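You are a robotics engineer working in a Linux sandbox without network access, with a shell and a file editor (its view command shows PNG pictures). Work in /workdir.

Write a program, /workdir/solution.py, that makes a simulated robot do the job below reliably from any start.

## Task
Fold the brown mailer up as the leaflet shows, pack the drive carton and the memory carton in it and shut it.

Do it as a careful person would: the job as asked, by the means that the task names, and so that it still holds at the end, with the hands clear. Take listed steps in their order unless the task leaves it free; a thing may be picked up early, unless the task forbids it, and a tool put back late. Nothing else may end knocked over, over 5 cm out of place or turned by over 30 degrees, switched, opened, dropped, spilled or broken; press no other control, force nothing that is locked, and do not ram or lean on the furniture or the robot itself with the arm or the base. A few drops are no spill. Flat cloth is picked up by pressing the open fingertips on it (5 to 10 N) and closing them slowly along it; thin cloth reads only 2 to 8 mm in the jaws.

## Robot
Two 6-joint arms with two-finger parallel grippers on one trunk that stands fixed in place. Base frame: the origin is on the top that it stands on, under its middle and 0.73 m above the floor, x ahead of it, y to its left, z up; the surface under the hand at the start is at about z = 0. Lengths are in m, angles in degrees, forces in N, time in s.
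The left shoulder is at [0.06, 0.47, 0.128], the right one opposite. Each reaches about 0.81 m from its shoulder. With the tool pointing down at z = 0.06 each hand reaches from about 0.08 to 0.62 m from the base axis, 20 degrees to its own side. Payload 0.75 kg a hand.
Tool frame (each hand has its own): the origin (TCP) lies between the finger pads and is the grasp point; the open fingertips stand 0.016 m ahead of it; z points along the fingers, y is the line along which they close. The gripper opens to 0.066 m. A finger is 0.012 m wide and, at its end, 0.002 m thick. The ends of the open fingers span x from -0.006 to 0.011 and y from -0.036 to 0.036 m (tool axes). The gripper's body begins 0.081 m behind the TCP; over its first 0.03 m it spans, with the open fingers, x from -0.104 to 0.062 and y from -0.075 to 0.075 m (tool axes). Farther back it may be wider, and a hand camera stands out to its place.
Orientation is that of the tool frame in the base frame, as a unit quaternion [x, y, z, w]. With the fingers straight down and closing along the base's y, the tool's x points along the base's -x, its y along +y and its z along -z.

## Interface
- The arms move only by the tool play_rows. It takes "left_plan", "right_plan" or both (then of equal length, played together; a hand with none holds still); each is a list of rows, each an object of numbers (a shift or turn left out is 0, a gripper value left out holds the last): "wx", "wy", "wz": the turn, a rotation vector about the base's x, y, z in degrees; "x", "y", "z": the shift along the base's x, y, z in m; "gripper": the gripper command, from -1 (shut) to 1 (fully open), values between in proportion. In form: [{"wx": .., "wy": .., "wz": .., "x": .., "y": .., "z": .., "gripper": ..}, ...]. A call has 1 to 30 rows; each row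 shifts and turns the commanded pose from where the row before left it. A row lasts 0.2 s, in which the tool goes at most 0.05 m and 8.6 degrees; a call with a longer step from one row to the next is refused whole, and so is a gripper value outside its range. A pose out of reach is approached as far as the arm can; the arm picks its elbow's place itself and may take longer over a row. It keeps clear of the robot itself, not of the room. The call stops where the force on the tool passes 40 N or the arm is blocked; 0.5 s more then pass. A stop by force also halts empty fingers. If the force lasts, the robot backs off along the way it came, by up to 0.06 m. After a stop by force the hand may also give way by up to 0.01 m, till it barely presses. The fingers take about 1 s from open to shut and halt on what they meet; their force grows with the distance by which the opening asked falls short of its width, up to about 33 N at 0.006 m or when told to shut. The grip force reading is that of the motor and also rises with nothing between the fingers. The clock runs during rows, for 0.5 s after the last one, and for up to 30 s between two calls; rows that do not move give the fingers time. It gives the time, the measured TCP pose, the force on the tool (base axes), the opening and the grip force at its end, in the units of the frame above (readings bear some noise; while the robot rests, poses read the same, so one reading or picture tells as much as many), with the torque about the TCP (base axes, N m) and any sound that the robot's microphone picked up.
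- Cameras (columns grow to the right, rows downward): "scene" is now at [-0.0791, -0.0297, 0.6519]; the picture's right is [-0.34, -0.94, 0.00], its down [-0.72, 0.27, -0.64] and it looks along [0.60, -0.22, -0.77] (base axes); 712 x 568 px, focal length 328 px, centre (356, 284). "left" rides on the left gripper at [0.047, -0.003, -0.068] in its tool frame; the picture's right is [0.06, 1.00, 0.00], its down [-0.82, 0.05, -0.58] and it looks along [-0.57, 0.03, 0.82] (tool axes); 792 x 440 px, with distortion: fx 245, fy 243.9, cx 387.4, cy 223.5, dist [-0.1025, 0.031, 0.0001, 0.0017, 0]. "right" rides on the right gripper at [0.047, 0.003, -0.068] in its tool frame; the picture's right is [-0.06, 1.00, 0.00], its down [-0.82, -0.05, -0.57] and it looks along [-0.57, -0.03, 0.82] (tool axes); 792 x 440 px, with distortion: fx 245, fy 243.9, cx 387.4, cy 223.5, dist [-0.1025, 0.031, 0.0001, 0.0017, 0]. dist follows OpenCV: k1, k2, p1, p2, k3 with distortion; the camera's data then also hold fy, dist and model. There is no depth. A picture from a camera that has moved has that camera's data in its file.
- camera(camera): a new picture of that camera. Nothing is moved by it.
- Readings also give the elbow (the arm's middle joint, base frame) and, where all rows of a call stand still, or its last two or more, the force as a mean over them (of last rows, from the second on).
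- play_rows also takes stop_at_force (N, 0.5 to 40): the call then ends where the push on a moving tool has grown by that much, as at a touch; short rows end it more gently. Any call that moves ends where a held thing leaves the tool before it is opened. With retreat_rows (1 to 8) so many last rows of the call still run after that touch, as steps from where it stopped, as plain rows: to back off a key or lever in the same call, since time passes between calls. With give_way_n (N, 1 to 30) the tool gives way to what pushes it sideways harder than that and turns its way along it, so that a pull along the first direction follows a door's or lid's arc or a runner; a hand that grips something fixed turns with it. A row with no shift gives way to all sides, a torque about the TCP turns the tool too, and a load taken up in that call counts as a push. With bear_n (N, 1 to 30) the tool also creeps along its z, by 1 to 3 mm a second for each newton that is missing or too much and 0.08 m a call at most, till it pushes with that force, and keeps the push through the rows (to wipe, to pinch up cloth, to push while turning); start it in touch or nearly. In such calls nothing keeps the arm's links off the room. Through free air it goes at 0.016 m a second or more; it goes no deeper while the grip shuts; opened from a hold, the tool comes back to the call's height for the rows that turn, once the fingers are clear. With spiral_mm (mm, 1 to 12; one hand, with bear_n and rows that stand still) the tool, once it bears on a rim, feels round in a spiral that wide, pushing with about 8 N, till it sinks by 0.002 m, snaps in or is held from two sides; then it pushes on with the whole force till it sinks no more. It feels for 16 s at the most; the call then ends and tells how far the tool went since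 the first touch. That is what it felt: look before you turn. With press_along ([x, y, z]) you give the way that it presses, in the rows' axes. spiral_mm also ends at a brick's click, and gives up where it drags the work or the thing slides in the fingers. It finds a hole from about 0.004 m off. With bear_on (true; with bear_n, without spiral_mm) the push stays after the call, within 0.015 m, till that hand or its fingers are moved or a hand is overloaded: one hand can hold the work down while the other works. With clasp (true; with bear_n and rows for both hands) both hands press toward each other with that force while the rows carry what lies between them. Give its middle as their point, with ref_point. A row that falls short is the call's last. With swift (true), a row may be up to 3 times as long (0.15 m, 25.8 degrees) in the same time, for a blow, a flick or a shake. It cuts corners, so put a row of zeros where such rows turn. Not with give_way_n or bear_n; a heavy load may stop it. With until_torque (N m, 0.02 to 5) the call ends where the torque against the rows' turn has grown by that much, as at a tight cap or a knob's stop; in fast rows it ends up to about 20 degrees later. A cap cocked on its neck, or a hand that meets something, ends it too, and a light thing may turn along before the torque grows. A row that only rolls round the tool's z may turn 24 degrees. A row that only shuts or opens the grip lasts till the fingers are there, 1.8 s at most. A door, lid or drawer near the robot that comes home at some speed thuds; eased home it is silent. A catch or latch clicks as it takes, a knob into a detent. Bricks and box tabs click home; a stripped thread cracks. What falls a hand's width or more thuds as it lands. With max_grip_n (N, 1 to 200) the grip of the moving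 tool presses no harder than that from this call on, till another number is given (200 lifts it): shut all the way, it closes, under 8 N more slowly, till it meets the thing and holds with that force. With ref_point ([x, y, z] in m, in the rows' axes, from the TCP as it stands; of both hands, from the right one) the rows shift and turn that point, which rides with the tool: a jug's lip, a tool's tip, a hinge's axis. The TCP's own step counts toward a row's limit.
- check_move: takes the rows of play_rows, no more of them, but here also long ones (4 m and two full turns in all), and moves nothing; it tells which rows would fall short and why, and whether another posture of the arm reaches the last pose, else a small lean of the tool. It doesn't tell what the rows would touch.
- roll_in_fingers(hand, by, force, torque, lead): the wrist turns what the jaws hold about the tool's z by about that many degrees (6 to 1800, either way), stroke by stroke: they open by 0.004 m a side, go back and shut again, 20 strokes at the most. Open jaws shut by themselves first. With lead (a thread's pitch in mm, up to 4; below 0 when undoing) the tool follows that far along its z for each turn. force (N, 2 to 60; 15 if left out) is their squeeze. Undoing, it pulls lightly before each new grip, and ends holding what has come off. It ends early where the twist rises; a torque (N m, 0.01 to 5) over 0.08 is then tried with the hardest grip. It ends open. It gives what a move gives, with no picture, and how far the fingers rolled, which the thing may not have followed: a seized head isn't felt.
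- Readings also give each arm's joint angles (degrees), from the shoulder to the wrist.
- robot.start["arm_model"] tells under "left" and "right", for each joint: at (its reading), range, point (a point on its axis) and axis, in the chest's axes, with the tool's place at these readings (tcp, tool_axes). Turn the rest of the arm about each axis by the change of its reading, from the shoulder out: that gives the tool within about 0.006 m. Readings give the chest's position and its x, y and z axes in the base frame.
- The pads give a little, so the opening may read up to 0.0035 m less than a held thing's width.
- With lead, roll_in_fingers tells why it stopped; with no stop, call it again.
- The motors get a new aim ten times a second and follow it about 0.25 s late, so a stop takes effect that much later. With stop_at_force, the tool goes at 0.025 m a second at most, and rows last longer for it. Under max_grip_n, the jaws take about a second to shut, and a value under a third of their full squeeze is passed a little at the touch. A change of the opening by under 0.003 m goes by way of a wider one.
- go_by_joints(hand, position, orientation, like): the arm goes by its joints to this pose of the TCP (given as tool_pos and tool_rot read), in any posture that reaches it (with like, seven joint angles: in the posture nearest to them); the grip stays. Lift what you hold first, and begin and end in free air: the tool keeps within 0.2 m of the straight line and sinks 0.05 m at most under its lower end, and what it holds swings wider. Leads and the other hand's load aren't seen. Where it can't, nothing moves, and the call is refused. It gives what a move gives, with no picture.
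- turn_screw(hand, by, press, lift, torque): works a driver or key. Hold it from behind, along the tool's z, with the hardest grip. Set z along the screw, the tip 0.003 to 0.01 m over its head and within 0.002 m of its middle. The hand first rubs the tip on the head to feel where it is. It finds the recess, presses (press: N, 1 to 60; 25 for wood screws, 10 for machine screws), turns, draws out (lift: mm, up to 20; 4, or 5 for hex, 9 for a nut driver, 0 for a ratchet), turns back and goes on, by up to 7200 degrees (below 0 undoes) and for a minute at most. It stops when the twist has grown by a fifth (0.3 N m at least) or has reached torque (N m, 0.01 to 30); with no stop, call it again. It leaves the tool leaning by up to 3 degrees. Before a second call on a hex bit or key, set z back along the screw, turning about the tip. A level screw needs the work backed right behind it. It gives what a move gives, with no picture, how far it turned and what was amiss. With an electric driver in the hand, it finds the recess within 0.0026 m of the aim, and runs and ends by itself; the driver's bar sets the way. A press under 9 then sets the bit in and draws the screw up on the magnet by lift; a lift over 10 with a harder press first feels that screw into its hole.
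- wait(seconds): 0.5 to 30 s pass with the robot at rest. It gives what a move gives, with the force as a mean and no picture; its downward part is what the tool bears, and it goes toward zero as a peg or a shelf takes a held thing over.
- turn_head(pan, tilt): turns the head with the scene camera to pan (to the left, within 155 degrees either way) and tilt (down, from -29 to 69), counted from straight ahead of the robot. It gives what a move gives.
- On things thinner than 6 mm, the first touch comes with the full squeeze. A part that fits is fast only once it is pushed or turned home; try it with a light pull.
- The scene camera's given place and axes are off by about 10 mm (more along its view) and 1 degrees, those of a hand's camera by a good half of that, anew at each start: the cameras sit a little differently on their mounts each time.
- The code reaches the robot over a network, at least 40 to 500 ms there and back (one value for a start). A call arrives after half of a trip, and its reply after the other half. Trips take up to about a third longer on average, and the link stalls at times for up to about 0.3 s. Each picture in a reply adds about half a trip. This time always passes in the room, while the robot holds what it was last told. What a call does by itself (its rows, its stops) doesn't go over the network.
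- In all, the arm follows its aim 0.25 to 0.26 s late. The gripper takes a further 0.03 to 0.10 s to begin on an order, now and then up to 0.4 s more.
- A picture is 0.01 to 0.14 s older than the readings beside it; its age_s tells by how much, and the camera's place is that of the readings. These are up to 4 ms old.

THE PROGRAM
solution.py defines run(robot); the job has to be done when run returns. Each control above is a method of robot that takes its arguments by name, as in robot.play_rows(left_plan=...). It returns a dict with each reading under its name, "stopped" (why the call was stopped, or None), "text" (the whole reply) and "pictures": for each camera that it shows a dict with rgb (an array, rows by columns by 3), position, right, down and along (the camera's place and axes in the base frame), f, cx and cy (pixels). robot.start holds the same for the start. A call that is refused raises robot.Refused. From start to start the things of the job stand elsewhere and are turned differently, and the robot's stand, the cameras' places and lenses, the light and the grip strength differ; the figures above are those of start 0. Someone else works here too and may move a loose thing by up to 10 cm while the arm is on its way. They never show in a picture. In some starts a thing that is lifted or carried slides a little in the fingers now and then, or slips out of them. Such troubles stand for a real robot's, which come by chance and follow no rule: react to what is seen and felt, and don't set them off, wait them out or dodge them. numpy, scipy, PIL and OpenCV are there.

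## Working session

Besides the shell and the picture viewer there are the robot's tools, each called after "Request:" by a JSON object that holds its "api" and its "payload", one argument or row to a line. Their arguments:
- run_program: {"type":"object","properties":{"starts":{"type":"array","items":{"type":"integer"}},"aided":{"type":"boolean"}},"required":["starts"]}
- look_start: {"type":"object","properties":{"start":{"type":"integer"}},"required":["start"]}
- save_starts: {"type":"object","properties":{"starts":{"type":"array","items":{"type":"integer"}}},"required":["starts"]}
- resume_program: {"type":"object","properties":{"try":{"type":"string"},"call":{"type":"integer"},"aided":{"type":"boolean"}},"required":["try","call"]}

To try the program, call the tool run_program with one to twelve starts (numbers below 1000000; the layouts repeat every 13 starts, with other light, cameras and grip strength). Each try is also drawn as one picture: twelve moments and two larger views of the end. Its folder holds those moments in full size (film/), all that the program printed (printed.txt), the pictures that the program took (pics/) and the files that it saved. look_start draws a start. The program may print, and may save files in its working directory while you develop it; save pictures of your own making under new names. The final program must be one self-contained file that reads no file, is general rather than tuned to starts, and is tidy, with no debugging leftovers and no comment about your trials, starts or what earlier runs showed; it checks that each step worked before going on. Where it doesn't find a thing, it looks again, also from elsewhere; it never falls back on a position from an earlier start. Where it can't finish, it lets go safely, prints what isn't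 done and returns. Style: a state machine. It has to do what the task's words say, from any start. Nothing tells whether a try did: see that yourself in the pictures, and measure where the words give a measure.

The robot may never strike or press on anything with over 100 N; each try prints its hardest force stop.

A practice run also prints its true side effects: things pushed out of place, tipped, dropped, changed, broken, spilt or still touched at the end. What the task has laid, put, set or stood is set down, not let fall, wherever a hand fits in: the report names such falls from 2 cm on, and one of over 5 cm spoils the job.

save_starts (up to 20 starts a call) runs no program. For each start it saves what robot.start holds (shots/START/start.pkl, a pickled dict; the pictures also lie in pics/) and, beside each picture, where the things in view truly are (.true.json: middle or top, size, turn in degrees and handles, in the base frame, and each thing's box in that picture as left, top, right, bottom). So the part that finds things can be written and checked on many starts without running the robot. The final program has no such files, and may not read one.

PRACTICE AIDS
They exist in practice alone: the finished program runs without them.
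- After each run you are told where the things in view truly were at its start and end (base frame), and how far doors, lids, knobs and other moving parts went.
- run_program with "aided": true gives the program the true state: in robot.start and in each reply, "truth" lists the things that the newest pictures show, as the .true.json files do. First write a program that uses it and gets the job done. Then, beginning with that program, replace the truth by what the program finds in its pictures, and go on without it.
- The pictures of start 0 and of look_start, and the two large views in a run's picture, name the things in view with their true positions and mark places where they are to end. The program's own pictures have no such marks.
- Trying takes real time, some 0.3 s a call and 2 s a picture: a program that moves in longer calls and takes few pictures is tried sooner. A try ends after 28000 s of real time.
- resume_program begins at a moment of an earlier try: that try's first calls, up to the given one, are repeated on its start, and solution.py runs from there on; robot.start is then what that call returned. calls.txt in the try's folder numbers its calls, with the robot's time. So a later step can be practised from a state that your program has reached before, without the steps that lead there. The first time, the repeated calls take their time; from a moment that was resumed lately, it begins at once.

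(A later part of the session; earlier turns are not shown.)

```bash
cd /workdir; sed -n 420,900p src/job.py
```

```text
        """The pose and opening that put the working hand's fingertips at two (y, z) places in the box."""
        gap = np.subtract(outer, inner)
        opening = (np.hypot(*gap) - 2) / 1000
        return self.over(self.side, (x, *inner), np.degrees(np.arctan2(gap[1], gap[0])), dip, fingertip(-1, opening)), opening

    def stroke(self, spans, exact=False, **options):
        hand = HAND[self.side]
        poses, openings = map(list, zip(*spans))
        if exact:
            self.rig.place({hand: poses}, grip={hand: openings}, **options)
        else:
            self.rig.move({hand: poses}, grip={hand: openings}, free=False, **options)

    def roll_inner(self):
        """One finger keeps the outer wall upright while the other rolls the inner wall over and down to its slots."""
        side = self.side
        hand, outer, top, inner = HAND[side], ("outer", side), ("top", side), ("inner", side)
        spread = {**HELD, outer: 3, top: 8, inner: 8}
        clicks = self.rig.clicks
        self.stroke([(self.over(side, position, heading, dip), 0.05) for position, heading, dip in (
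            ((35, 205, 45), -95, 62), ((40, 235, 25), -65, 78), ((35, 260, 25), -10, 68), ((10, 265, 30), -3, 42), ((-2, 245, 25), -28, 28))]
                    + [self.span((212, 26), (172, 58), dip=30)], exact=True, tolerance=0.003)
        to_come = 91 - self.shape["tilt"]       # each degree of tilt brings the wall a millimetre along the fingers
        self.stroke([self.span((174, 39), (135, 72), dip=27), self.span((139, 45 + to_come), (102, 81 + to_come))], speed=0.06)
        self.shape.update({outer: 89, top: 4, inner: 3, ("front ear", side): 90, ("back ear", side): 90})
        self.tip(tilt=90, **({"front": 85} if side < 0 else {}))
        self.stroke([self.span((122, 48), (85, 84)), self.span((102, 50), (64, 85)), self.span((100, 46), (54, 72))], speed=0.04)
        self.look(spread, {top: 60, inner: 13})
        self.stroke([self.span((100, 38), (54, 56)), self.span((100, 25), (63, 35), -12, 26)], speed=0.04)
        self.look(spread, {top: 80, inner: 40})
        self.stroke([self.span((101, 12), (76, 12), -18, 28)], exact=True, speed=0.04, tolerance=0.002)
        self.stroke([self.span((101, 22), (84, 22), -18, 28), self.span((101, 32), (88.5, 32), -18, 28)], speed=0.015)
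        self.look(spread, {outer: 90, top: 78, inner: 100})
        if self.rig.clicks < clicks + 2:
            self.seat_tabs()
        self.clicks[side] += self.rig.clicks - clicks
        self.shape.update({outer: 90, top: 80, inner: 100})
        return "hand_over" if side < 0 else "leave_wall"

    def seat_tabs(self):
        """Squeezes the double wall, then leans on it with a light grip: its foot swings over the slots."""
        hand = HAND[self.side]
        self.rig.move({}, grip={hand: 0}, hold=5)
        self.rig.move({}, grip={hand: 0}, hold=5, max_grip_n=10)
        upright, pivot = self.arms[hand].tool, apply(self.box, (0, self.side * 0.094, 0.045))
        self.rig.move({hand: [turn(self.side * self.box[:3, 0], angle, pivot) @ upright for angle in (5, 10, 15, 19)]},
                      speed=0.02, hold=2, free=False)
        self.rig.move({hand: upright}, grip={hand: 0.02}, hold=3, free=False, max_grip_n=200)

    def hand_over(self):
        """The right hand takes the finished right wall, and stands the mailer up for its left side."""
        self.rig.place({"right": self.over(-1, (-10, 94.5, 14), 0, 30)}, grip={"right": 0.024}, speed=0.06)
        self.rig.move({}, grip={"right": 0}, hold=5)
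        require(0.006 < self.arms["right"].opening < 0.012, "the right wall is not double")
        self.rig.move({}, grip={"left": 0.05}, hold=3)
        self.rig.move({"left": backed(self.arms["left"].tool, 80)}, speed=0.08)
        self.rig.move({"left": [self.over(1, (80, 130, 100), -30, 50), self.parked(1)]})
        self.holder = None
        self.look(HELD)
        self.hold(-1, "floor")
        self.carry(tilt=0, sink=2, x=309, y=0, yaw=0)
        self.look(HELD)
        self.done("right wall")
        self.side = 1
        return "fold_ears"

    def take_wall(self):
        """The right hand takes the finished right wall from above, and brings the box back to the middle."""
        grip = lambda: self.at(-1, (-10, 94.5, 14), pointing(0, 120))
        self.approach(lambda: {"right": [backed(grip(), 150), backed(grip(), 80)]}, grip={"right": 0.045})
        self.rig.place({"right": grip()}, speed=0.06, tolerance=0.003)
        self.rig.move({}, grip={"right": 0}, hold=5)
        require(0.006 < self.arms["right"].opening < 0.012, "the right wall is not gripped")
        self.look(HELD)
        self.hold(-1, "floor")
        if "left wall" not in self.to_do:
            return "set_down"
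        self.carry(tilt=0, sink=2, x=309, y=0, yaw=0)
        self.look(HELD)
        return "fold_ears"

    def leave_wall(self):
        """The left hand backs off the finished left wall."""
        self.rig.move({}, grip={"left": 0.055}, hold=2)
        self.look(HELD)
        self.rig.move({"left": [self.over(1, (-5, 95, 35), -5, 28), self.over(1, (15, 95, 90), -5, 30)]}, speed=0.08)
        self.rig.move({"left": [self.over(1, (25, 150, 95), -20, 40), self.over(1, (60, 230, 60), -50, 65)]}, speed=0.1)
        self.look(HELD, scan={("outer", 1): (52, 90), ("top", 1): (40, 80), ("inner", 1): (60, 100)})
        require(self.shape["outer", 1] > 75, "the left wall springs open")
        self.done("left wall")
        return "set_down"

    def set_down(self):
        """Stands the folded box on the table and lets go of it."""
        self.carry(tilt=0, sink=3, x=255, y=0, yaw=0)
        self.rig.move({}, grip={"right": 0.055}, hold=3)
        self.rig.move({"right": backed(self.arms["right"].tool, 80)}, speed=0.08)
        self.rig.move({"right": self.at(-1, (60, 200, 150), pointing(-60, 75))})
        self.holder = None
        self.look({"x": 10, "y": 8, "yaw": 3, "back": 2, "front": 1}, {"lift": 0, "roll": 0, "tilt": 0, "back": 85, "front": 84, "lid": 0})
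        return "press_tabs"

    def press_tabs(self):
        """Presses down each side wall whose tabs have not been heard to click."""
        for side, hand in HAND.items():
            for x in (30, 15):
                if self.clicks[side] >= 2:
                    break
                clicks, finger = self.rig.clicks, pointing(-90, 80)
                self.approach(lambda: {hand: [self.at(side, (60, 170, 130), finger), self.at(side, (x, 93, 110), finger),
                                              self.at(side, (x, 93, 76), finger)]}, grip={hand: 0}, tolerance=0.0015)
                self.rig.move({hand: self.at(side, (x, 93, 50), finger)}, speed=0.03, hold=2)
                self.rig.move({hand: [self.at(side, (x, 93, 100), finger), self.at(side, (60, 200, 150), finger)]}, speed=0.08, free=False)
                self.clicks[side] += self.rig.clicks - clicks
            require(self.clicks[side] >= 2, f"the tabs of the {hand} wall do not click")
        return "fetch"

    @staticmethod
    def locate(carton, view):
        place = find_carton(view, carton, 0.004)
        return None if place is None else place @ turn(Z, 180 * (abs((yaw_of(place) - 30 + 180) % 360 - 180) > 90))

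    def search(self, name):
        """Looks for a carton from the head, then from the right hand at one lookout after another."""
        place = self.locate(CARTONS[name], self.eyes.view("scene"))
        for position, heading in (((260, -330, 190), 0), ((290, -20, 170), 0), ((230, -200, 200), 80), ((400, -330, 170), 30)):
            if place is None:
                self.rig.move({"right": placed(position, pointing(heading, 100))}, hold=1)
                place = self.locate(CARTONS[name], self.eyes.view("right"))
        require(place is not None, f"the {name} is not found")
        return place

    def in_box(self, carton, view):
        """Whether all that a view shows of a carton lies within the walls of the box."""
        pixels = carton_pixels(view, carton)
        if not len(pixels):
            return False
        spots = (view.on_level(pixels, 0.022) - self.box[:2, 3]) @ self.box[:2, :2]
        return (np.abs(spots) < [0.068, 0.097]).all(1).mean() > 0.97

    def over_carton(self, place, height):
        """The right hand's pose over a carton. Near the arm's own base it leans away from that."""
        x, y, _ = apply(np.linalg.inv(place), self.arms["right"].points[0]) * 1000
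        lack = 145 + 42 * abs(y) / np.hypot(x, y) - np.hypot(x, y)
        return place @ placed((15, 0, height), turn(X, np.sign(y) * np.clip(0.6 * lack, 0, 15))[:3, :3] @ DOWN)

    def fetch(self):
        """The right hand picks the next carton up."""
        self.park(1, -1)
        self.look({**PLACE, "back": 2})
        if apart(self.box, on_table(0.255, 0, 0)) > 45:
            return "take_wall"
        name = self.to_do[0]
        if name not in CARTONS:
            return "fold_wings"
        carton, place = CARTONS[name], self.search(name)
        for height in (130, 70, 70, 70):
            self.rig.place({"right": self.over_carton(place, height)}, grip={"right": OPEN}, tolerance=0.003)
            view = self.eyes.view("right")
            if self.in_box(carton, view):
                self.done(name)
                self.withdraw(-1)
                return "fetch"
            before, place = place, self.locate(carton, view)
            require(place is not None, f"the {name} has been moved")
            if height < 100 and apart(before, place) < 12:
                break
        self.rig.place({"right": self.over_carton(place, 34)})
        self.rig.move({"right": self.over_carton(place, 6)}, speed=0.03)
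        require(self.rig.miss("right", self.over_carton(place, 6)) < 0.008, f"a finger has met the {name}")
        self.rig.move({}, grip={"right": 0}, hold=5)
        self.load = place
        require(self.is_loaded(), f"the {name} is not gripped")
        self.rig.move({"right": self.over_carton(place, 120)})
        return "stow"

    def is_loaded(self):
        return self.load is not None and abs(self.arms["right"].opening * 1000 + 2 - CARTONS[self.to_do[0]].width) < 4

    def stow(self):
        """The right hand sets the carton down in the box, and sees that it lies there."""
        name = self.to_do[0]
        carton = CARTONS[name]
        inside = lambda x, z: self.at(1, (x, carton.place, z), DOWN)
        self.rig.move({"right": self.at(1, (40, -150, 125), pointing(25, 90))})
        require(self.is_loaded(), f"the {name} has slipped out")
        self.approach(lambda: {"right": [inside(30, 100), inside(15, 82)]}, tolerance=0.0015)
        require(self.is_loaded(), f"the {name} has slipped out")
        self.rig.move({"right": inside(15, 40)}, speed=0.05)
        self.rig.place({"right": inside(13, 17)}, speed=0.05)
        self.rig.place({"right": inside(4, 12)}, speed=0.03, tolerance=0.003)      # up to the back wall, clear of the flap's way
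        self.rig.move({}, grip={"right": carton.width / 1000 + 0.006}, hold=4)
        self.load = None
        self.rig.move({"right": [inside(15, 50), inside(30, 110)]}, speed=0.08, hold=1)
        self.look(PLACE)
        packed = self.in_box(carton, self.eyes.view("right"))
        self.rig.move({"right": self.at(-1, (40, 170, 150), pointing(-30, 80))})
        require(packed, f"the {name} does not lie in the box")
        self.done(name)
        return "fetch"

    def put_back(self):
        """Sets the carton in the right hand down where it was picked up."""
        self.rig.move({"right": pose(0.08 * Z) @ self.arms["right"].tool}, speed=0.08)
        self.rig.move({"right": self.over_carton(self.load, 120)})
        self.rig.place({"right": self.over_carton(self.load, 8)}, speed=0.06, tolerance=0.003)
        self.rig.move({}, grip={"right": OPEN}, hold=4)
        self.load = None

    def on_wing(self, side, wing, lid, back, reach=31):
        cos, sin = cos_sin(10)
        grasp = placed((-197, 86.8 + reach, HALF), np.array([[sin, 0, cos], [cos, 0, -sin], [0, 1, 0]]))
        return self.box @ mirrored(folded(("wing", 1), {"back": back, "lid": lid, ("wing", 1): wing}) @ grasp, side)

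    def fold_wings(self):
        """Each hand grips a wing of the lid and folds it; together they lead the wings into the box."""
        def astride(side, reach=31):
            return self.on_wing(side, self.shape.get(("wing", side), 0), self.shape["lid"], self.shape["back"], reach)

        self.look({**PLACE, "back": 2, "lid": 1})
        self.approach(lambda: {HAND[side]: [backed(astride(side, 60), 110), backed(astride(side), 45)] for side in HAND},
                      grip=dict.fromkeys(HANDS, 0.04))
        self.rig.place({HAND[side]: astride(side) for side in HAND}, speed=0.08, tolerance=0.003)
        self.rig.move({}, grip=dict.fromkeys(HANDS, 0), hold=5)
        require(min(arm.opening for arm in self.arms.values()) > 0.001, "the lid's wings are not gripped")
        self.shape.update(x=232, y=0, yaw=0)
        self.rig.move({HAND[side]: [self.on_wing(side, max(wing, self.shape.get(("wing", side), 0)), 0, 84) for wing in (0, 25, 50, 72, 94)]
                       for side in HAND}, speed=0.08, free=False, hold=1)
        self.rig.move({HAND[side]: [self.on_wing(side, wing, lid, 88) for wing, lid in ((94, 20), (93, 35), (91, 50))]
                       for side in HAND}, speed=0.06, free=False, hold=1)
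        self.look({**PLACE, "back": 1, "lid": 4}, {"back": 87, "lid": 52, ("wing", 1): 88, ("wing", -1): 88})
        require(self.shape["lid"] > 42, "the wings do not go into the box")
        self.done("lid wings")
        return "turn_box"

    def leave_lid(self, side):
        hand = HAND[side]
        self.rig.move({}, grip={hand: 0.036}, hold=3)
        behind = backed(self.arms[hand].goal, 38)
        self.rig.move({hand: behind}, speed=0.06, free=False)
        self.rig.move({hand: pose(side * 0.07 * self.box[:3, 1]) @ behind})

    def turn_box(self):
        """The right hand keeps its wing, and turns the box by it so that the left one can reach the flap."""
        self.leave_lid(1)
        self.hold(-1, "floor")
        self.carry(0.06, x=245, y=5, yaw=-22)
        self.rig.move({"left": self.at(1, (40, 190, 170), pointing(-130, 35))})
        self.look({"x": 10, "y": 10, "yaw": 5, "back": 1, "lid": 3})
        return "grip_flap"

    def on_lid(self, lid, gap):
        return self.at(-1, spot("lid", {"back": 89, "lid": lid}, (-157, 0, -gap)), pointing(-70, 55))

    def on_flap(self, flap, lid, twist=0):
        """The left hand's grip on the flap's end, turned by so many degrees more than the flap."""
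        cos, sin = cos_sin(28)
        grip = np.array([-275, 73, HALF])
        grasp = turn(Y, twist, grip / 1000) @ placed(grip, np.array([[cos, 0, -sin], [-sin, 0, -cos], [0, 1, 0]]))
        return self.box @ folded("flap", {"back": 89, "lid": lid, "flap": flap}) @ grasp

    def grip_flap(self):
        """The left hand grips the end of the tuck flap, and holds the lid by it, half open."""
        flap, lid = self.shape.get("flap", 0), self.shape["lid"] + self.shape["back"] - 89
        self.rig.place({"left": [pose(gap * self.box[:3, 1]) @ self.on_flap(flap, lid) for gap in (0.08, 0.03)]},
                       grip={"left": 0.05 if lid < 60 else 0.032}, tolerance=0.003)
        self.rig.place({"left": self.on_flap(flap, lid)}, speed=0.08)
        self.rig.move({}, grip={"left": 0}, hold=5)
        require(self.arms["left"].opening > 0.001, "the tuck flap is not gripped")
        if self.holder:
            self.leave_lid(-1)
            self.holder = None
        self.shape.update(x=245, y=5, yaw=-20)
        self.rig.move({"left": self.on_flap(flap, 48)}, speed=0.05)
        self.look({**PLACE, "back": 1, "lid": 2}, {"back": 87, "lid": 50})
        return "tuck_flap"

    def slide(self, shift):
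        self.shape.update(x=self.shape["x"] + 1000 * shift[0], y=self.shape["y"] + 1000 * shift[1])

    def feel_lid(self):
        """The fingertips that hold the bent flap tell the lid's angle, and where the box has got to."""
        tip = apply(self.arms["left"].tool, TIP)
        lid = min(range(30, 80), key=lambda lid: abs(apply(self.on_flap(104, lid), TIP)[2] - tip[2]))
        self.slide(tip - apply(self.on_flap(104, lid), TIP))
        return lid

    def tuck_flap(self):
        """With a right fingertip on the lid, the left hand bends the flap under it and lowers it behind the front
        wall. Both push the box back as they do: that keeps the back wall leaning outward, and the gap wide."""
        self.rig.place({"right": [self.at(-1, (60, 170, 190), pointing(-120, 55)), self.on_lid(48, 70), self.on_lid(48, 12)]}, grip={"right": 0})
        self.rig.move({"right": self.on_lid(48, -3)}, speed=0.04)
        self.rig.move({"left": [self.on_flap(flap, 48, flap / 12) for flap in (20, 40, 60, 80, 104) if flap > self.shape.get("flap", 0)]},
                      speed=0.08, free=False, hold=1)
        for twist in (9, 16, 22):
            self.feel_lid()
            paths = {"left": [], "right": []}
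            for lid, shove in ((54, 0.008), (61, 0.005), (68, 0.004)):
                self.slide(-shove * self.box[:3, 0])
                paths["left"].append(self.on_flap(104, lid, twist))
                paths["right"].append(self.on_lid(lid, -4))
            self.rig.move(paths, speed=0.03, free=("left",), hold=2)
            if self.feel_lid() > 64:
                break
            self.rig.move({"left": self.on_flap(104, 52, twist), "right": self.on_lid(52, -3)}, speed=0.04, free=False, hold=1)
        self.rig.move({"left": self.on_flap(94, 68), "right": self.on_lid(72, -5)}, speed=0.03, free=False, grip={"left": 0.01}, hold=3)
        self.rig.move({"left": backed(self.on_flap(94, 68), 45)}, speed=0.05, free=False)
        self.rig.move({"right": self.on_lid(79, -6)}, speed=0.03, free=False, hold=1)
        self.look_at_lid(back=88, lid=74, flap=94)
        require(self.is_tucked(), "the tuck flap is not behind the front wall")
        self.done("tuck flap")
        return "press_lid"

    def look_at_lid(self, **expect):
        """Looks at the lid and its flap from the side, with the left hand."""
        self.rig.move({"left": self.at(1, (95, 135, 135), pointing(-100, 45))}, grip={"left": OPEN}, hold=1)
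        self.look({**PLACE, "yaw": 5, "back": 1, "lid": 4}, expect, hands=["left"], scan={"lid": range(0, 99, 4), "flap": range(0, 105, 6)})

    def is_tucked(self):
        """Outside the box the flap would spring back much farther."""
        return self.shape["flap"] > 70 and self.shape["back"] + self.shape["lid"] > 151

    def press_lid(self):
        """A fingertip presses the lid home."""
        press = pointing(-100, 40)
        self.rig.place({"left": [self.at(1, (70, 150, 135), press), self.at(1, (40, 60, 125), press)]}, grip={"left": 0}, tolerance=0.004)
        self.rig.move({"left": self.at(1, (42, 60, 56), press)}, speed=0.04, hold=3)
        self.rig.move({"left": self.at(1, (42, 60, 100), press), "right": pose(0.04 * Z) @ self.arms["right"].tool}, speed=0.05, free=False)
        self.rig.move({"left": self.at(1, (70, 150, 135), press), "right": self.parked(-1)})
        self.look_at_lid(back=86, lid=93, flap=86)
        require(self.is_tucked() and self.shape["back"] + self.shape["lid"] > 174, "the lid does not stay shut")
        self.park(1)
        self.done("tuck flap")
        self.done("lid")
        return "done"

    def clear_hands(self):
        """Takes away the hands that do not hold the mailer."""
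        if self.holder and self.arms[self.holder].opening < 0.001:
            self.holder = None
        if self.is_loaded():
            self.put_back()
        self.load = None
        for side, hand in HAND.items():
            if hand != self.holder:
                if self.failed in LID_STATES and 0.001 < self.arms[hand].opening < 0.02:
                    self.leave_lid(side)
                self.withdraw(side)

    def recover(self):
        """Clears the hands, looks afresh, and picks the state to go on from."""
        self.clear_hands()
        if self.failed == "survey":
            return "survey"
        if self.failed in LID_STATES:
            self.look_at_lid()
            if self.shape["lid"] > 30:
                return "press_lid" if self.is_tucked() else "grip_flap"
            self.look(PLACE, scan={("wing", side): range(0, 95, 6) for side in HAND})
            return "fold_wings" if max(self.shape["wing", side] for side in HAND) > 20 else "fetch"
        if self.holder:
            if self.failed in ("roll_inner", "hand_over", "leave_wall"):
                self.shape.update({("outer", self.side): 52, ("top", self.side): 40, ("inner", self.side): 50})
            self.look(TIPPED)
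            if self.failed in ("lay_back", "raise_side", "roll_inner", "hand_over", "leave_wall"):
                return "lay_back"
            if self.failed == "set_down":
                return "set_down"
            self.carry(tilt=0, front=90, sink=0, x=299, y=60 * (self.side < 0), yaw=0)
            self.look({**HELD, "back": 6})
            return "fold_ears" if self.shape.get("back", 0) > 30 else "raise_back"
        if "right wall" in self.to_do:
            self.look({**PLACE, "front": 6, EAR: 6}, {"tilt": 0, "lift": 0, "roll": 0}, scan={"front": range(0, 70, 4), EAR: range(0, 60, 4)})
            return "align"
        self.look({**PLACE, "lid": 5})
        return "take_wall" if "left wall" in self.to_do else "press_tabs"

    def give_up(self):
        """Sets down what the hands hold, and takes them away."""
        self.clear_hands()
        if self.holder:
            self.carry(tilt=0, sink=0, x=280)
            self.holder = None
            self.clear_hands()
        return "done"
```

```bash
cd /workdir; cat src/blank.py; cat src/see.py
```

```text
# ---------------------------------------------------------------- the mailer
# Box frame: origin under the middle of the floor, x toward the front wall, y to the left.
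# Its measures are in mm and degrees. A side is +1 (left) or -1 (right).

def panels():
    """Each panel of the flat blank: the panel it hangs on, its crease's axis and place, and its
    outline, which runs from one end of that crease round to the other."""
    def mirrored(half):
        return half + [(x, -y) for x, y in reversed(half)]

    table = {
        "floor": (None, X, (0, 0), mirrored([(-59, 98), (59, 98)])),
        "front": ("floor", -Y, (59, 0), mirrored([(59, 95), (122, 95)])),
        "back": ("floor", Y, (-59, 0), mirrored([(-59, 95), (-122, 95)])),
        "lid": ("back", Y, (-122, 0), mirrored([(-122, 86.8), (-236.3, 86.8)])),
        "flap": ("lid", Y, (-236.3, 0), mirrored([(-236.3, 82), (-276, 82), (-289, 77), (-294, 64)])),
    }
    ear = [(61, 95), (61, 149), (105, 149), (120, 124), (120, 95)]
    wing = [(-123, 86.8), (-132, 111), (-147, 127), (-168, 141), (-212, 141), (-230, 86.8)]
    for side in (1, -1):
        for name, parent, crease, outline in (
                ("front ear", "front", 95, ear),
                ("back ear", "back", 95, [(-x, y) for x, y in ear]),
                ("wing", "lid", 86.8, wing),
                ("outer", "floor", 98, [(-59, 98), (-59, 161), (59, 161), (59, 98)]),
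                ("top", ("outer", side), 161, [(-57, 161), (-57, 168), (57, 168), (57, 161)]),
                ("inner", ("top", side), 168, [(-56, 168), (-54, 231), (54, 231), (56, 168)])):
            table[name, side] = (parent, side * X, (0, side * crease), [(x, side * y) for x, y in outline])
    return table


PANELS = panels()
CREASES = [name for name in PANELS if name != "floor"]
HALF = 1.5      # half the card's thickness


def folded(name, angles):
    """Carries a panel from the flat blank to where the creases' angles put it."""
    parent, axis, crease, _ = PANELS[name]
    own = turn(axis, angles.get(name, 0), np.array([*crease, HALF]) / 1000)
    return own if parent is None else folded(parent, angles) @ own


def box_of(shape):
    """The box frame of a shape: a dict with the creases' angles, the place (x, y, yaw) that the floor
    would have if it lay on the table, and how it is tipped (tilt, roll, lift) about its back crease."""
    crease = np.array([-59, 0, HALF]) / 1000
    return (on_table(shape["x"] / 1000, shape["y"] / 1000, shape["yaw"]) @ pose((0, 0, shape.get("lift", 0) / 1000))
            @ turn(X, shape.get("roll", 0), crease) @ turn(-Y, shape.get("tilt", 0), crease))


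def frames_of(shape):
    """Where each panel of a shape is, in the base frame."""
    frames = {"floor": box_of(shape)}
    for name in CREASES:
        parent, axis, crease, _ = PANELS[name]
        frames[name] = frames[parent] @ turn(axis, shape.get(name, 0), np.array([*crease, HALF]) / 1000)
    return np.array(list(frames.values()))


def pieces():
    """The blank's cut edges and creases in short pieces: panel, middle, direction, way out of the panel."""
    rows = []
    for index, (name, (_, _, _, outline)) in enumerate(PANELS.items()):
        corners = np.array(outline, float)
        children = [PANELS[child][3] for child in CREASES if PANELS[child][0] == name]
        for number, (a, b) in enumerate(zip(corners, np.roll(corners, -1, axis=0))):
            length = np.linalg.norm(b - a)
            along = (b - a) / length
            out = np.array([along[1], -along[0]])
            out *= np.sign(out @ (a - corners.mean(0)))
            own_crease = number == len(corners) - 1 and name != "floor"
            if length < 10 or any(abs((child[0] - a) @ out) + abs((child[-1] - a) @ out) < 1 for child in children):
                continue
            count = round(length / 11)
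            rows += [(index, [*(a + (b - a) * (step + 0.5) / count), HALF], [*along, 0], [*out, 0], own_crease)
                     for step in range(count)]
    panel, middle, along, out, crease = map(np.array, zip(*rows))
    return panel, middle / 1000, along, out, crease


PIECE_PANEL, PIECE_MIDDLE, PIECE_ALONG, PIECE_OUT, PIECE_IS_CREASE = pieces()


def edges_seen(shape, eye):
    """The pieces that an eye sees of a shape, and where each shows on its panel."""
    frames = frames_of(shape)
    eyes = np.einsum("pji,pj->pi", frames[:, :3, :3], eye - frames[:, :3, 3])
    sight = eyes[PIECE_PANEL] - PIECE_MIDDLE
    on_face = PIECE_IS_CREASE | ((sight * PIECE_OUT).sum(1) < 0)
    spots = PIECE_MIDDLE + np.outer(on_face * np.sign(sight[:, 2]), Z) * HALF / 1000
    points = np.einsum("nij,nj->ni", frames[PIECE_PANEL, :3, :3], spots) + frames[PIECE_PANEL, :3, 3]
    seen = np.ones(len(points), bool)
    for index, (frame, local_eye, panel) in enumerate(zip(frames, eyes, PANELS.values())):
        local = (points - frame[:3, 3]) @ frame[:3, :3]
        share = (HALF / 1000 - local[:, 2]) / (local_eye[2] - local[:, 2] + 1e-9)
        hit = (local + share[:, None] * (local_eye - local))[:, :2] * 1000
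        corners = np.array(panel[3], float)
        sides = np.roll(corners, -1, axis=0) - corners
        inward = sides[:, 0] * (hit[:, None, 1] - corners[:, 1]) - sides[:, 1] * (hit[:, None, 0] - corners[:, 0])
        inside = (inward > 0).all(1) | (inward < 0).all(1)
        behind = (share * np.linalg.norm(local_eye - local, axis=1) > 0.003) & (share < 1)
        seen &= ~(inside & behind & (PIECE_PANEL != index))
    return np.flatnonzero(seen), spots[seen]


# ---------------------------------------------------------------- seeing

WAYS = 12      # so many directions of edges are told apart


@lru_cache(maxsize=None)
def edge_filters(size, width):
    """Spectra of filters, one for each direction: the real part answers to a line, the other to a step."""
    v, u = np.meshgrid(*(np.fft.fftfreq(count, width / count) for count in size), indexing="ij")
    filters = []
    for angle in np.arange(WAYS) * np.pi / WAYS:
        along, across = u * np.cos(angle) + v * np.sin(angle), v * np.cos(angle) - u * np.sin(angle)
        bell = np.exp(-np.minimum(across ** 2 / 2 + along ** 2 / 12, 50))
        step, line = bell * np.sin(1.6 * across), bell * np.cos(1.6 * across)
        step -= 0.5 * bell * across * (step * across).sum() / (bell * across ** 2).sum()
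        line -= bell * line.sum() / bell.sum()
        filters.append(fft2(np.complex64(line / np.abs(line).sum() + 1j * step / np.abs(step).sum())))
    return filters


def camera_of(picture):
    axes = np.c_[picture["right"], picture["down"], picture["along"]]
    return pose(picture["position"], Rotation.from_matrix(axes).as_matrix())


class View:
    """A picture, with maps of how well an edge of card in each direction would explain each pixel."""

    def __init__(self, picture):
        self.picture, self.rgb = picture, picture["rgb"]
        self.given = self.camera = camera_of(picture)
        logs = np.log(self.rgb.astype(np.float32) + 6)
        light, warmth = (logs[..., 0] + logs[..., 1]) / 2, logs[..., 0] - logs[..., 2]
        soft_light, soft_warmth = cv2.GaussianBlur(light, (0, 0), 1), cv2.GaussianBlur(warmth, (0, 0), 1)
        warm = soft_warmth > 0.55 * np.percentile(soft_warmth, 85)
        dark = soft_light < np.median(light[warm]) - np.where(warm, 1.1, 0.55)
        hidden = cv2.dilate(cv2.morphologyEx(np.uint8(dark), cv2.MORPH_OPEN, np.ones((3, 3))), np.ones((9, 9))) > 0
        bare = cv2.dilate(np.uint8(warm), np.ones((3, 3))) == 0
        lit = warm & (soft_light > np.median(light[warm]) - 0.3)
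        self.brown = ~lit & (soft_warmth > np.median(soft_warmth[lit]) + 0.08)      # the card's outer face
        width = 1.7 if "dist" in picture else 1.2
        size = tuple(next_fast_len(count) for count in light.shape)
        light, warmth = fft2(light, size), fft2(warmth, size)
        energy = np.array([np.sqrt(np.abs(ifft2(light * fine)) ** 2 + ifft2(warmth * coarse).imag ** 2)
                           for fine, coarse in zip(edge_filters(size, width), edge_filters(size, 1.7 * width))])
        energy = energy[:, :warm.shape[0], :warm.shape[1]]
        self.hidden = np.pad(hidden[5:-5, 5:-5], 5, constant_values=True)
        usual = np.median(energy[:, ::3, ::3][:, (warm & ~self.hidden)[::3, ::3]])
        self.energy = np.uint8(np.minimum(energy * (8 / usual * ~(self.hidden | bare)).astype(np.float32), 255))
        self.maps = {}

    def worth(self, blur):
        """Log odds of an edge within so many pixels, in 64ths and from -2 on."""
        if blur not in self.maps:
            odds = np.uint8(128 + 64 * np.log(np.clip(np.arange(256) / (16 + 0.8 * blur), 0.6, 4)))
            layers = [cv2.LUT(cv2.dilate(layer, np.ones((blur // 2 * 2 + 1,) * 2)), odds) for layer in self.energy]
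            self.maps[blur] = np.array([cv2.GaussianBlur(np.where(self.hidden, np.uint8(128), layer), (0, 0), 0.5 + 0.6 * blur)
                                        for layer in layers])
        return self.maps[blur]

    def project(self, points):
        """Pixels of points given in the camera's frame."""
        picture = self.picture
        depth = np.maximum(points[..., 2], 1e-3)
        x, y = points[..., 0] / depth, points[..., 1] / depth
        if "dist" in picture:
            k1, k2, p1, p2 = map(float, picture["dist"][:4])
            square = x * x + y * y
            radial = 1 + k1 * square + k2 * square ** 2
            x, y = (x * radial + 2 * p1 * x * y + p2 * (square + 2 * x * x),
                    y * radial + 2 * p2 * x * y + p1 * (square + 2 * y * y))
        return np.stack([picture["f"] * x + picture["cx"], picture.get("fy", picture["f"]) * y + picture["cy"]], -1)

    def on_level(self, pixels, height):
        """Where on a level plane the pixels lie; far away for those above the horizon."""
        picture = self.picture
        lens = np.array([[picture["f"], 0, picture["cx"]], [0, picture.get("fy", picture["f"]), picture["cy"]], [0, 0, 1]])
        rays = cv2.undistortPoints(pixels[:, None], lens, np.array(picture.get("dist", np.zeros(5)), float))[:, 0]
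        rays = np.c_[rays, np.ones(len(rays))] @ self.camera[:3, :3].T
        return self.camera[:2, 3] + rays[:, :2] * (height - self.camera[2, 3]) / np.minimum(rays[:, 2:], -1e-3)


class Sketch:
    """The edges that one view should show, and how they move with the unknowns."""

    def __init__(self, view, models, steps):
        """models: the shape and the camera's pose as they stand, then after a step in each unknown."""
        self.view = view
        shape, camera = models[0]
        seen, spots = edges_seen(shape, camera[:3, 3])

        def in_camera(frames, camera, spots):
            frames = (np.linalg.inv(camera) @ frames)[PIECE_PANEL[seen]]
            return np.einsum("nij,nj->ni", frames[:, :3, :3], spots) + frames[:, :3, 3]

        frames = frames_of(shape)
        points = in_camera(frames, camera, spots)
        pixels = view.project(points)
        along = view.project(in_camera(frames, camera, spots + 0.005 * PIECE_ALONG[seen])) - pixels
        length = np.linalg.norm(along, axis=1)
        size = np.array(view.rgb.shape[1::-1])
        keep = (points[:, 2] > 0.03) & (length > 0.8) & (np.abs(pixels - size / 2) < size / 2 + 30).all(1)
        moved = [in_camera(frames if other is shape else frames_of(other), eye, spots) for other, eye in models[1:]]
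        self.slopes = np.float32((np.reshape(moved, (len(moved), len(points), 3)) - points)[:, keep] / steps)
        self.points, self.panels = np.float32(points[keep]), PIECE_PANEL[seen][keep]
        along = along[keep] / length[keep, None]
        self.across = along[:, ::-1] * [-1, 1]
        self.ways = np.round(np.arctan2(along[:, 1], along[:, 0]) / np.pi * WAYS).astype(int) % WAYS
        beside, ahead = (np.abs(pixels[keep] @ way.T - (pixels[keep] * way).sum(1)) for way in (self.across, along))
        self.shares = 1 / np.float32((beside < 2.5) & (ahead < 1.1 * length[keep]) & (np.abs(along @ along.T) > 0.95)).sum(1)

    def pixels(self, changes):
        return self.view.project(self.points + np.tensordot(np.float32(changes), self.slopes, 1))

    def worth(self, changes, blur):
        """How well each piece fits the picture after each of the changes; pieces that coincide share their worth."""
        maps = self.view.worth(blur)
        u, v = np.moveaxis(np.clip(self.pixels(changes) + 0.5, 0, np.float32(maps.shape[:0:-1]) - 1).astype(int), -1, 0)
        return (maps[self.ways, v, u] / np.float32(64) - 2) * self.shares

    def nearest_edges(self, reach):
        """For each piece the strongest edge within reach, in pixels across it, and a weight for it."""
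        offsets = np.arange(-reach - 1, reach + 1.1)
        spots = self.view.project(self.points)[:, None] + offsets[:, None] * self.across[:, None]
        profile = np.zeros(spots.shape[:2])
        for way in set(self.ways):
            u, v = np.moveaxis(spots[self.ways == way], -1, 0)
            profile[self.ways == way] = map_coordinates(self.view.energy[way], [v, u], float, order=1) / 8
        low, peak, high = profile[:, :-2], profile[:, 1:-1], profile[:, 2:]
        is_peak = (peak >= low) & (peak >= high) & (np.minimum(low, high) > 0)
        best = np.arange(len(peak)), (is_peak * np.minimum(peak, 8) / (1 + (offsets[1:-1] / reach) ** 2)).argmax(1)
        low, peak, high = low[best], peak[best], high[best]
        shift = offsets[1:-1][best[1]] + 0.5 * (low - high) / np.minimum(low - 2 * peak + high, -1e-6)
        return shift * is_peak[best], is_peak[best] * np.clip((peak - 1.5) / 3, 0, 1)


def sketches(views, model, values):
    """model(values) gives the shape and the camera's pose for each view; values count standard deviations."""
    step = 0.02
    models = [model(values)] + [model(values + step * unit) for unit in np.eye(len(values))]
    return [Sketch(view, [each[index] for each in models], step) for index, view in enumerate(views)]


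def linearised(misfits, values):
    """The misfits at some values, and how they grow with each."""
    here = misfits(values)
    return here, np.transpose([misfits(values + 0.1 * unit) - here for unit in np.eye(len(values))]) / 0.1


def no_misfits(_):
    return np.zeros(0)


def search(views, model, values, blurs, width=1.0, misfits=no_misfits, count=1500):
    """Evolves a crowd of guesses toward the values that fit the pictures best."""
    random = np.random.default_rng(0)
    scatter = width * np.eye(len(values))
    for blur in blurs:
        drawn, origin = sketches(views, model, values), values
        here, growth = linearised(misfits, values)
        for _ in range(3):
            crowd = values + random.standard_normal((count, len(values))) @ scatter
            worth = sum(sketch.worth(crowd - origin, blur).sum(1) for sketch in drawn) - (crowd ** 2).sum(1)
            worth -= ((here + (crowd - origin) @ growth.T) ** 2).sum(1)
            best = crowd[np.argsort(-worth)[:count // 40]]
            weights = np.log(len(best) + 1) - np.log(np.arange(len(best)) + 1)
            values = weights @ best / weights.sum()
            spread = np.cov((best - values).T).reshape(scatter.shape)
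            scatter = np.linalg.cholesky(0.75 * spread + 0.25 * scatter.T @ scatter).T
    return values


def refine(views, model, values, reaches=(3, 2, 2), misfits=no_misfits):
    """Draws the model onto the nearest edges."""
    for reach in reaches:
        slopes, shifts, weights = [], [], []
        for sketch in sketches(views, model, values):
            shift, weight = sketch.nearest_edges(reach)
            moves = sketch.pixels(0.1 * np.eye(len(values))) - sketch.view.project(sketch.points)
            slopes.append((moves * sketch.across).sum(2).T / 0.1)
            shifts.append(shift)
            weights.append(weight)
        slopes, shifts, weights = map(np.concatenate, (slopes, shifts, weights))
        here, growth = linearised(misfits, values)
        change = np.zeros(len(values))
        for _ in range(8):
            trust = 0.5 * weights / (1 + ((shifts - slopes @ change) / (0.4 * reach)) ** 2)
            normal = slopes.T @ (trust[:, None] * slopes) + growth.T @ growth + np.eye(len(values))
            change = np.linalg.solve(normal, slopes.T @ (trust * shifts) - growth.T @ here - values)
        values = values + change
    return values


def evidence(views, shape, blur=0):
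    """The log odds that the views show a shape."""
    return sum(Sketch(view, [(shape, view.camera)], 1).worth(np.zeros(0), blur).sum() for view in views)


def agreement(views, shape):
    """About 1 where the views show the shape, and near 0 where they do not."""
    drawn = [Sketch(view, [(shape, view.camera)], 1) for view in views]
    count = sum(sketch.shares[sketch.worth(np.zeros(0), 0) != 0].sum() for sketch in drawn)
    return evidence(views, shape) / max(count, 35)


def brown_cover(view, shape, name):
    """How many more pixels within a panel's outline have the colour of the card's outer face than not."""
    corners = np.array([(x, y, HALF) for x, y in PANELS[name][3]]) / 1000
    pixels = view.project(apply(np.linalg.inv(view.camera) @ box_of(shape) @ folded(name, shape), corners))
    within = cv2.fillPoly(np.zeros(view.brown.shape, np.uint8), [np.int32(pixels.round())], 1) > 0
    return view.brown[within].sum() - (~view.brown & ~view.hidden)[within].sum()


def fit_shape(views, shape, spread, doubts=no_misfits):
    """The shape near the given one that fits the views, and a score for it. Spread tells how far each
    measure may be off; doubts gives a shape's misfits with what else is known, in standard deviations."""
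    def varied(values):
        return {**shape, **{name: shape.get(name, 0) + value * spread[name] for name, value in zip(spread, values)}}

    def model(values):
        other = varied(values)
        return [(other, view.camera) for view in views]

    def misfits(values):
        return doubts(varied(values))

    start = least_squares(lambda values: np.r_[values, misfits(values)], np.zeros(len(spread)), ftol=0.01).x
    fits = [refine(views, model, values, misfits=misfits)
            for values in (start, search(views, model, start, (7, 4, 3, 2), 1.3, misfits), search(views, model, start, (3, 2), 0.7, misfits))]
    scores = [evidence(views, varied(values)) - (np.r_[values, misfits(values)] ** 2).sum() for values in fits]
    return varied(fits[np.argmax(scores)]), max(scores)


def hunt_shape(views, shape, reach, swing):
    """The likeliest places of a shape anywhere within reach (mm) and swing (degrees) of the given one."""
    steps = np.arange(-reach, reach + 1, 7.0)
    shifts = np.array([(x, y) for x in steps for y in steps])
    found = []
    for yaw in shape["yaw"] + np.arange(-swing, swing + 1, 3.0):
        turned = {**shape, "yaw": yaw}
        models = [turned, {**turned, "x": shape["x"] + 1}, {**turned, "y": shape["y"] + 1}]
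        worth = sum(Sketch(view, [(each, view.camera) for each in models], 1).worth(shifts, 3).sum(1) for view in views)
        x, y = shifts[worth.argmax()]
        found.append((worth.max(), {**turned, "x": shape["x"] + x, "y": shape["y"] + y}))
    return [each for _, each in sorted(found, key=lambda pair: -pair[0])[:3]]


def carton_pixels(view, carton):
    """The pixels (u, v) of the largest patch in a carton's colour, with those of its white label."""
    hue, saturation, value = np.moveaxis(cv2.cvtColor(cv2.GaussianBlur(view.rgb, (0, 0), 0.7), cv2.COLOR_RGB2HSV), -1, 0)
    tinted = np.abs(hue.astype(int) - carton.hue) < 20
    colour = cv2.medianBlur(np.uint8(tinted & (saturation > 95) & (value > 25)), 3)
    white = (saturation < 100) & (value > 0.8 * np.percentile(value, 85))
    _, patches = cv2.connectedComponents(cv2.morphologyEx(colour | white, cv2.MORPH_CLOSE, np.ones((5, 5))))
    v, u = np.nonzero(colour)
    near = np.linalg.norm(view.on_level(np.c_[u, v] + 0.0, 0) - [0.25, -0.1], axis=1) < 0.5 if len(u) else []
    counts = np.bincount(patches[v, u][near], minlength=1)
    v, u = np.nonzero((patches == counts.argmax()) & (counts.max() > 40))
    return np.c_[u, v] + 0.0


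def find_carton(view, carton, level):
    """The frame of a carton's foot, x along it, from its outline; None if the view does not show it whole."""
    pixels, top, eye = carton_pixels(view, carton), level + carton.height / 1000, view.camera[:3, 3]
    if not len(pixels):
        return None
    points = view.on_level(pixels, top) * 1000
    ways = np.transpose(cos_sin(np.arange(0, 360, 7.5)))
    inner = (np.abs(pixels - np.divide(view.rgb.shape[1::-1], 2)) < np.divide(view.rgb.shape[1::-1], 2) - 3).all(1)
    ways = ways[inner[(points @ ways.T).argmax(0)]]         # where the picture's border does not cut the outline
    reach = (points @ ways.T).max(0)
    corners = np.array([(x, y, 0) for x in (-0.5, 0.5) for y in (-0.5, 0.5)]) * [carton.length, carton.width, 0]

    def misses(place):
        upper = apply(turn(Z, place[2]), corners)[:, :2] + place[:2]
        lower = upper + (1000 * eye[:2] - upper) * (top - level) / (eye[2] - level)
        return (np.r_[upper, lower] @ ways.T).max(0) - reach

    if len(ways) < 24:
        return None
    middle, size, yaw = cv2.minAreaRect(np.float32(points))
    fit = least_squares(misses, (*middle, yaw + 90 * (size[1] > size[0])), loss="soft_l1")
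    if np.abs(fit.fun).mean() > 2 + 2500 * eye[2] / view.picture["f"]:
        return None
    return pose((0, 0, level)) @ on_table(*fit.x[:2] / 1000, fit.x[2])


def nudge(values, shift, degrees):
    """A small move, from six values that count so many mm and degrees."""
    return pose(values[:3] * shift / 1000, spin(np.radians(values[3:6] * degrees)))


def fingertip_corners(views):
    """Pixels of the two corners of each open fingertip."""
    light = np.median([view.rgb.max(2) for view in views], 0).astype(np.float32)
    light = cv2.resize(light, None, fx=4, fy=4)[400:1040, 800:2340]
    dark = np.uint8(light < np.mean(np.percentile(light, [10, 70])))
    fingers = sorted(cv2.findContours(dark, cv2.RETR_EXTERNAL, cv2.CHAIN_APPROX_NONE)[0], key=cv2.contourArea)[-2:]
    if len(fingers) < 2:
        raise Failed("the fingertips do not show in the hand's pictures")
    corners = []
    for finger, inward in zip(sorted(fingers, key=lambda finger: finger[:, 0, 0].mean()), (1, -1)):
        finger = finger[:, 0] + [800, 400]
        corners += [finger[np.argmax(finger @ [0.45 * inward, -1])], finger[np.argmax(finger @ [inward, 0.1])]]
    return (np.array(corners) + 0.5) / 4 - 0.5


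class Eyes:
    """The three cameras, and what is known of their errors."""
    FINGERTIPS = np.array([(x, y, 0.016) for y in (-0.033, 0.033) for x in (0.008, -0.002)])

    def __init__(self, rig):
        self.rig = rig
        self.mounts = {hand: np.linalg.inv(arm.reading) @ camera_of(rig.robot.start["pictures"][hand])
                       for hand, arm in rig.arms.items()}
        self.errors = {name: np.eye(4) for name in ("scene", *HANDS)}

    def view(self, name):
        view = View(self.rig.call("camera", camera=name)["pictures"][name])
        view.name = name
        if name in HANDS:
            arm = self.rig.arms[name]
            view.joints = arm.solve(view.given @ np.linalg.inv(self.mounts[name]), arm.read_joints)
        view.camera = self.camera(view, {hand: arm.offset for hand, arm in self.rig.arms.items()}, self.errors)
        return view

    def camera(self, view, offsets, errors):
        if view.name not in HANDS:
            return view.given @ errors[view.name]
        tool = self.rig.arms[view.name].chain(view.joints + offsets[view.name])[0]
        return tool @ self.mounts[view.name] @ errors[view.name]

    def calibrate(self, views, blank):
        """Finds the errors of joints and cameras from views of the flat blank, and gives its place."""
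        def unpack(values):
            shape = {name: blank[name] + value * size for name, value, size in zip(("x", "y", "yaw"), values, (12, 12, 2))}
            offsets = {hand: np.radians(part * [1, 1, 1, 2, 2, 3.5]) for hand, part in zip(HANDS, values[3:15].reshape(2, 6))}
            errors = {name: nudge(part, size, size / 9) for name, part, size in zip(self.errors, values[15:].reshape(3, 6), (9, 5, 5))}
            return shape, offsets, errors

        def model(values):
            shape, offsets, errors = unpack(values)
            return [(shape, self.camera(view, offsets, errors)) for view in views]

        def fingertip_misses(values):
            errors = unpack(values)[2]
            return np.ravel([view.project(apply(np.linalg.inv(self.mounts[hand] @ errors[hand]), self.FINGERTIPS)) - pixels
                             for hand, (view, pixels) in fingertips.items()])

        def misses(values):
            apart = [np.linalg.inv(found) @ np.linalg.inv(box_of(shape)) @ camera for found, (shape, camera) in zip(alone, model(values))]
            return np.r_[np.ravel([np.r_[each[:3, 3] / 0.002, spin_of(each[:3, :3]) / 0.007] for each in apart]),
                         fingertip_misses(values), values / 2]

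        by_hand = {hand: [view for view in views if view.name == hand] for hand in HANDS}
        fingertips = {hand: (own[0], fingertip_corners(own)) for hand, own in by_hand.items()}
        alone = [np.linalg.inv(box_of(blank)) @ self.register(view, blank) for view in views]
        values = least_squares(misses, np.zeros(33), loss="cauchy", f_scale=2, ftol=1e-3).x
        values = refine(views, model, values, (5, 3, 2, 2), lambda values: 2.5 * fingertip_misses(values))
        shape, offsets, self.errors = unpack(values)
        for hand, arm in self.rig.arms.items():
            arm.offset = offsets[hand]
            arm.aim = arm.joints
        for view in views:
            view.camera = self.camera(view, offsets, self.errors)
        return shape

    @staticmethod
    def register(view, shape):
        """Where the camera must be for one view to show the shape."""
        blurs, degrees = ((20, 12, 7, 4), 2.5) if view.name in HANDS else ((5, 3), 0.7)

        def model(values):
            return [(shape, view.camera @ nudge(values, 9, degrees))]

        values = refine([view], model, search([view], model, np.zeros(6), blurs))
        view.maps.clear()
        return model(values)[0][1]
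```

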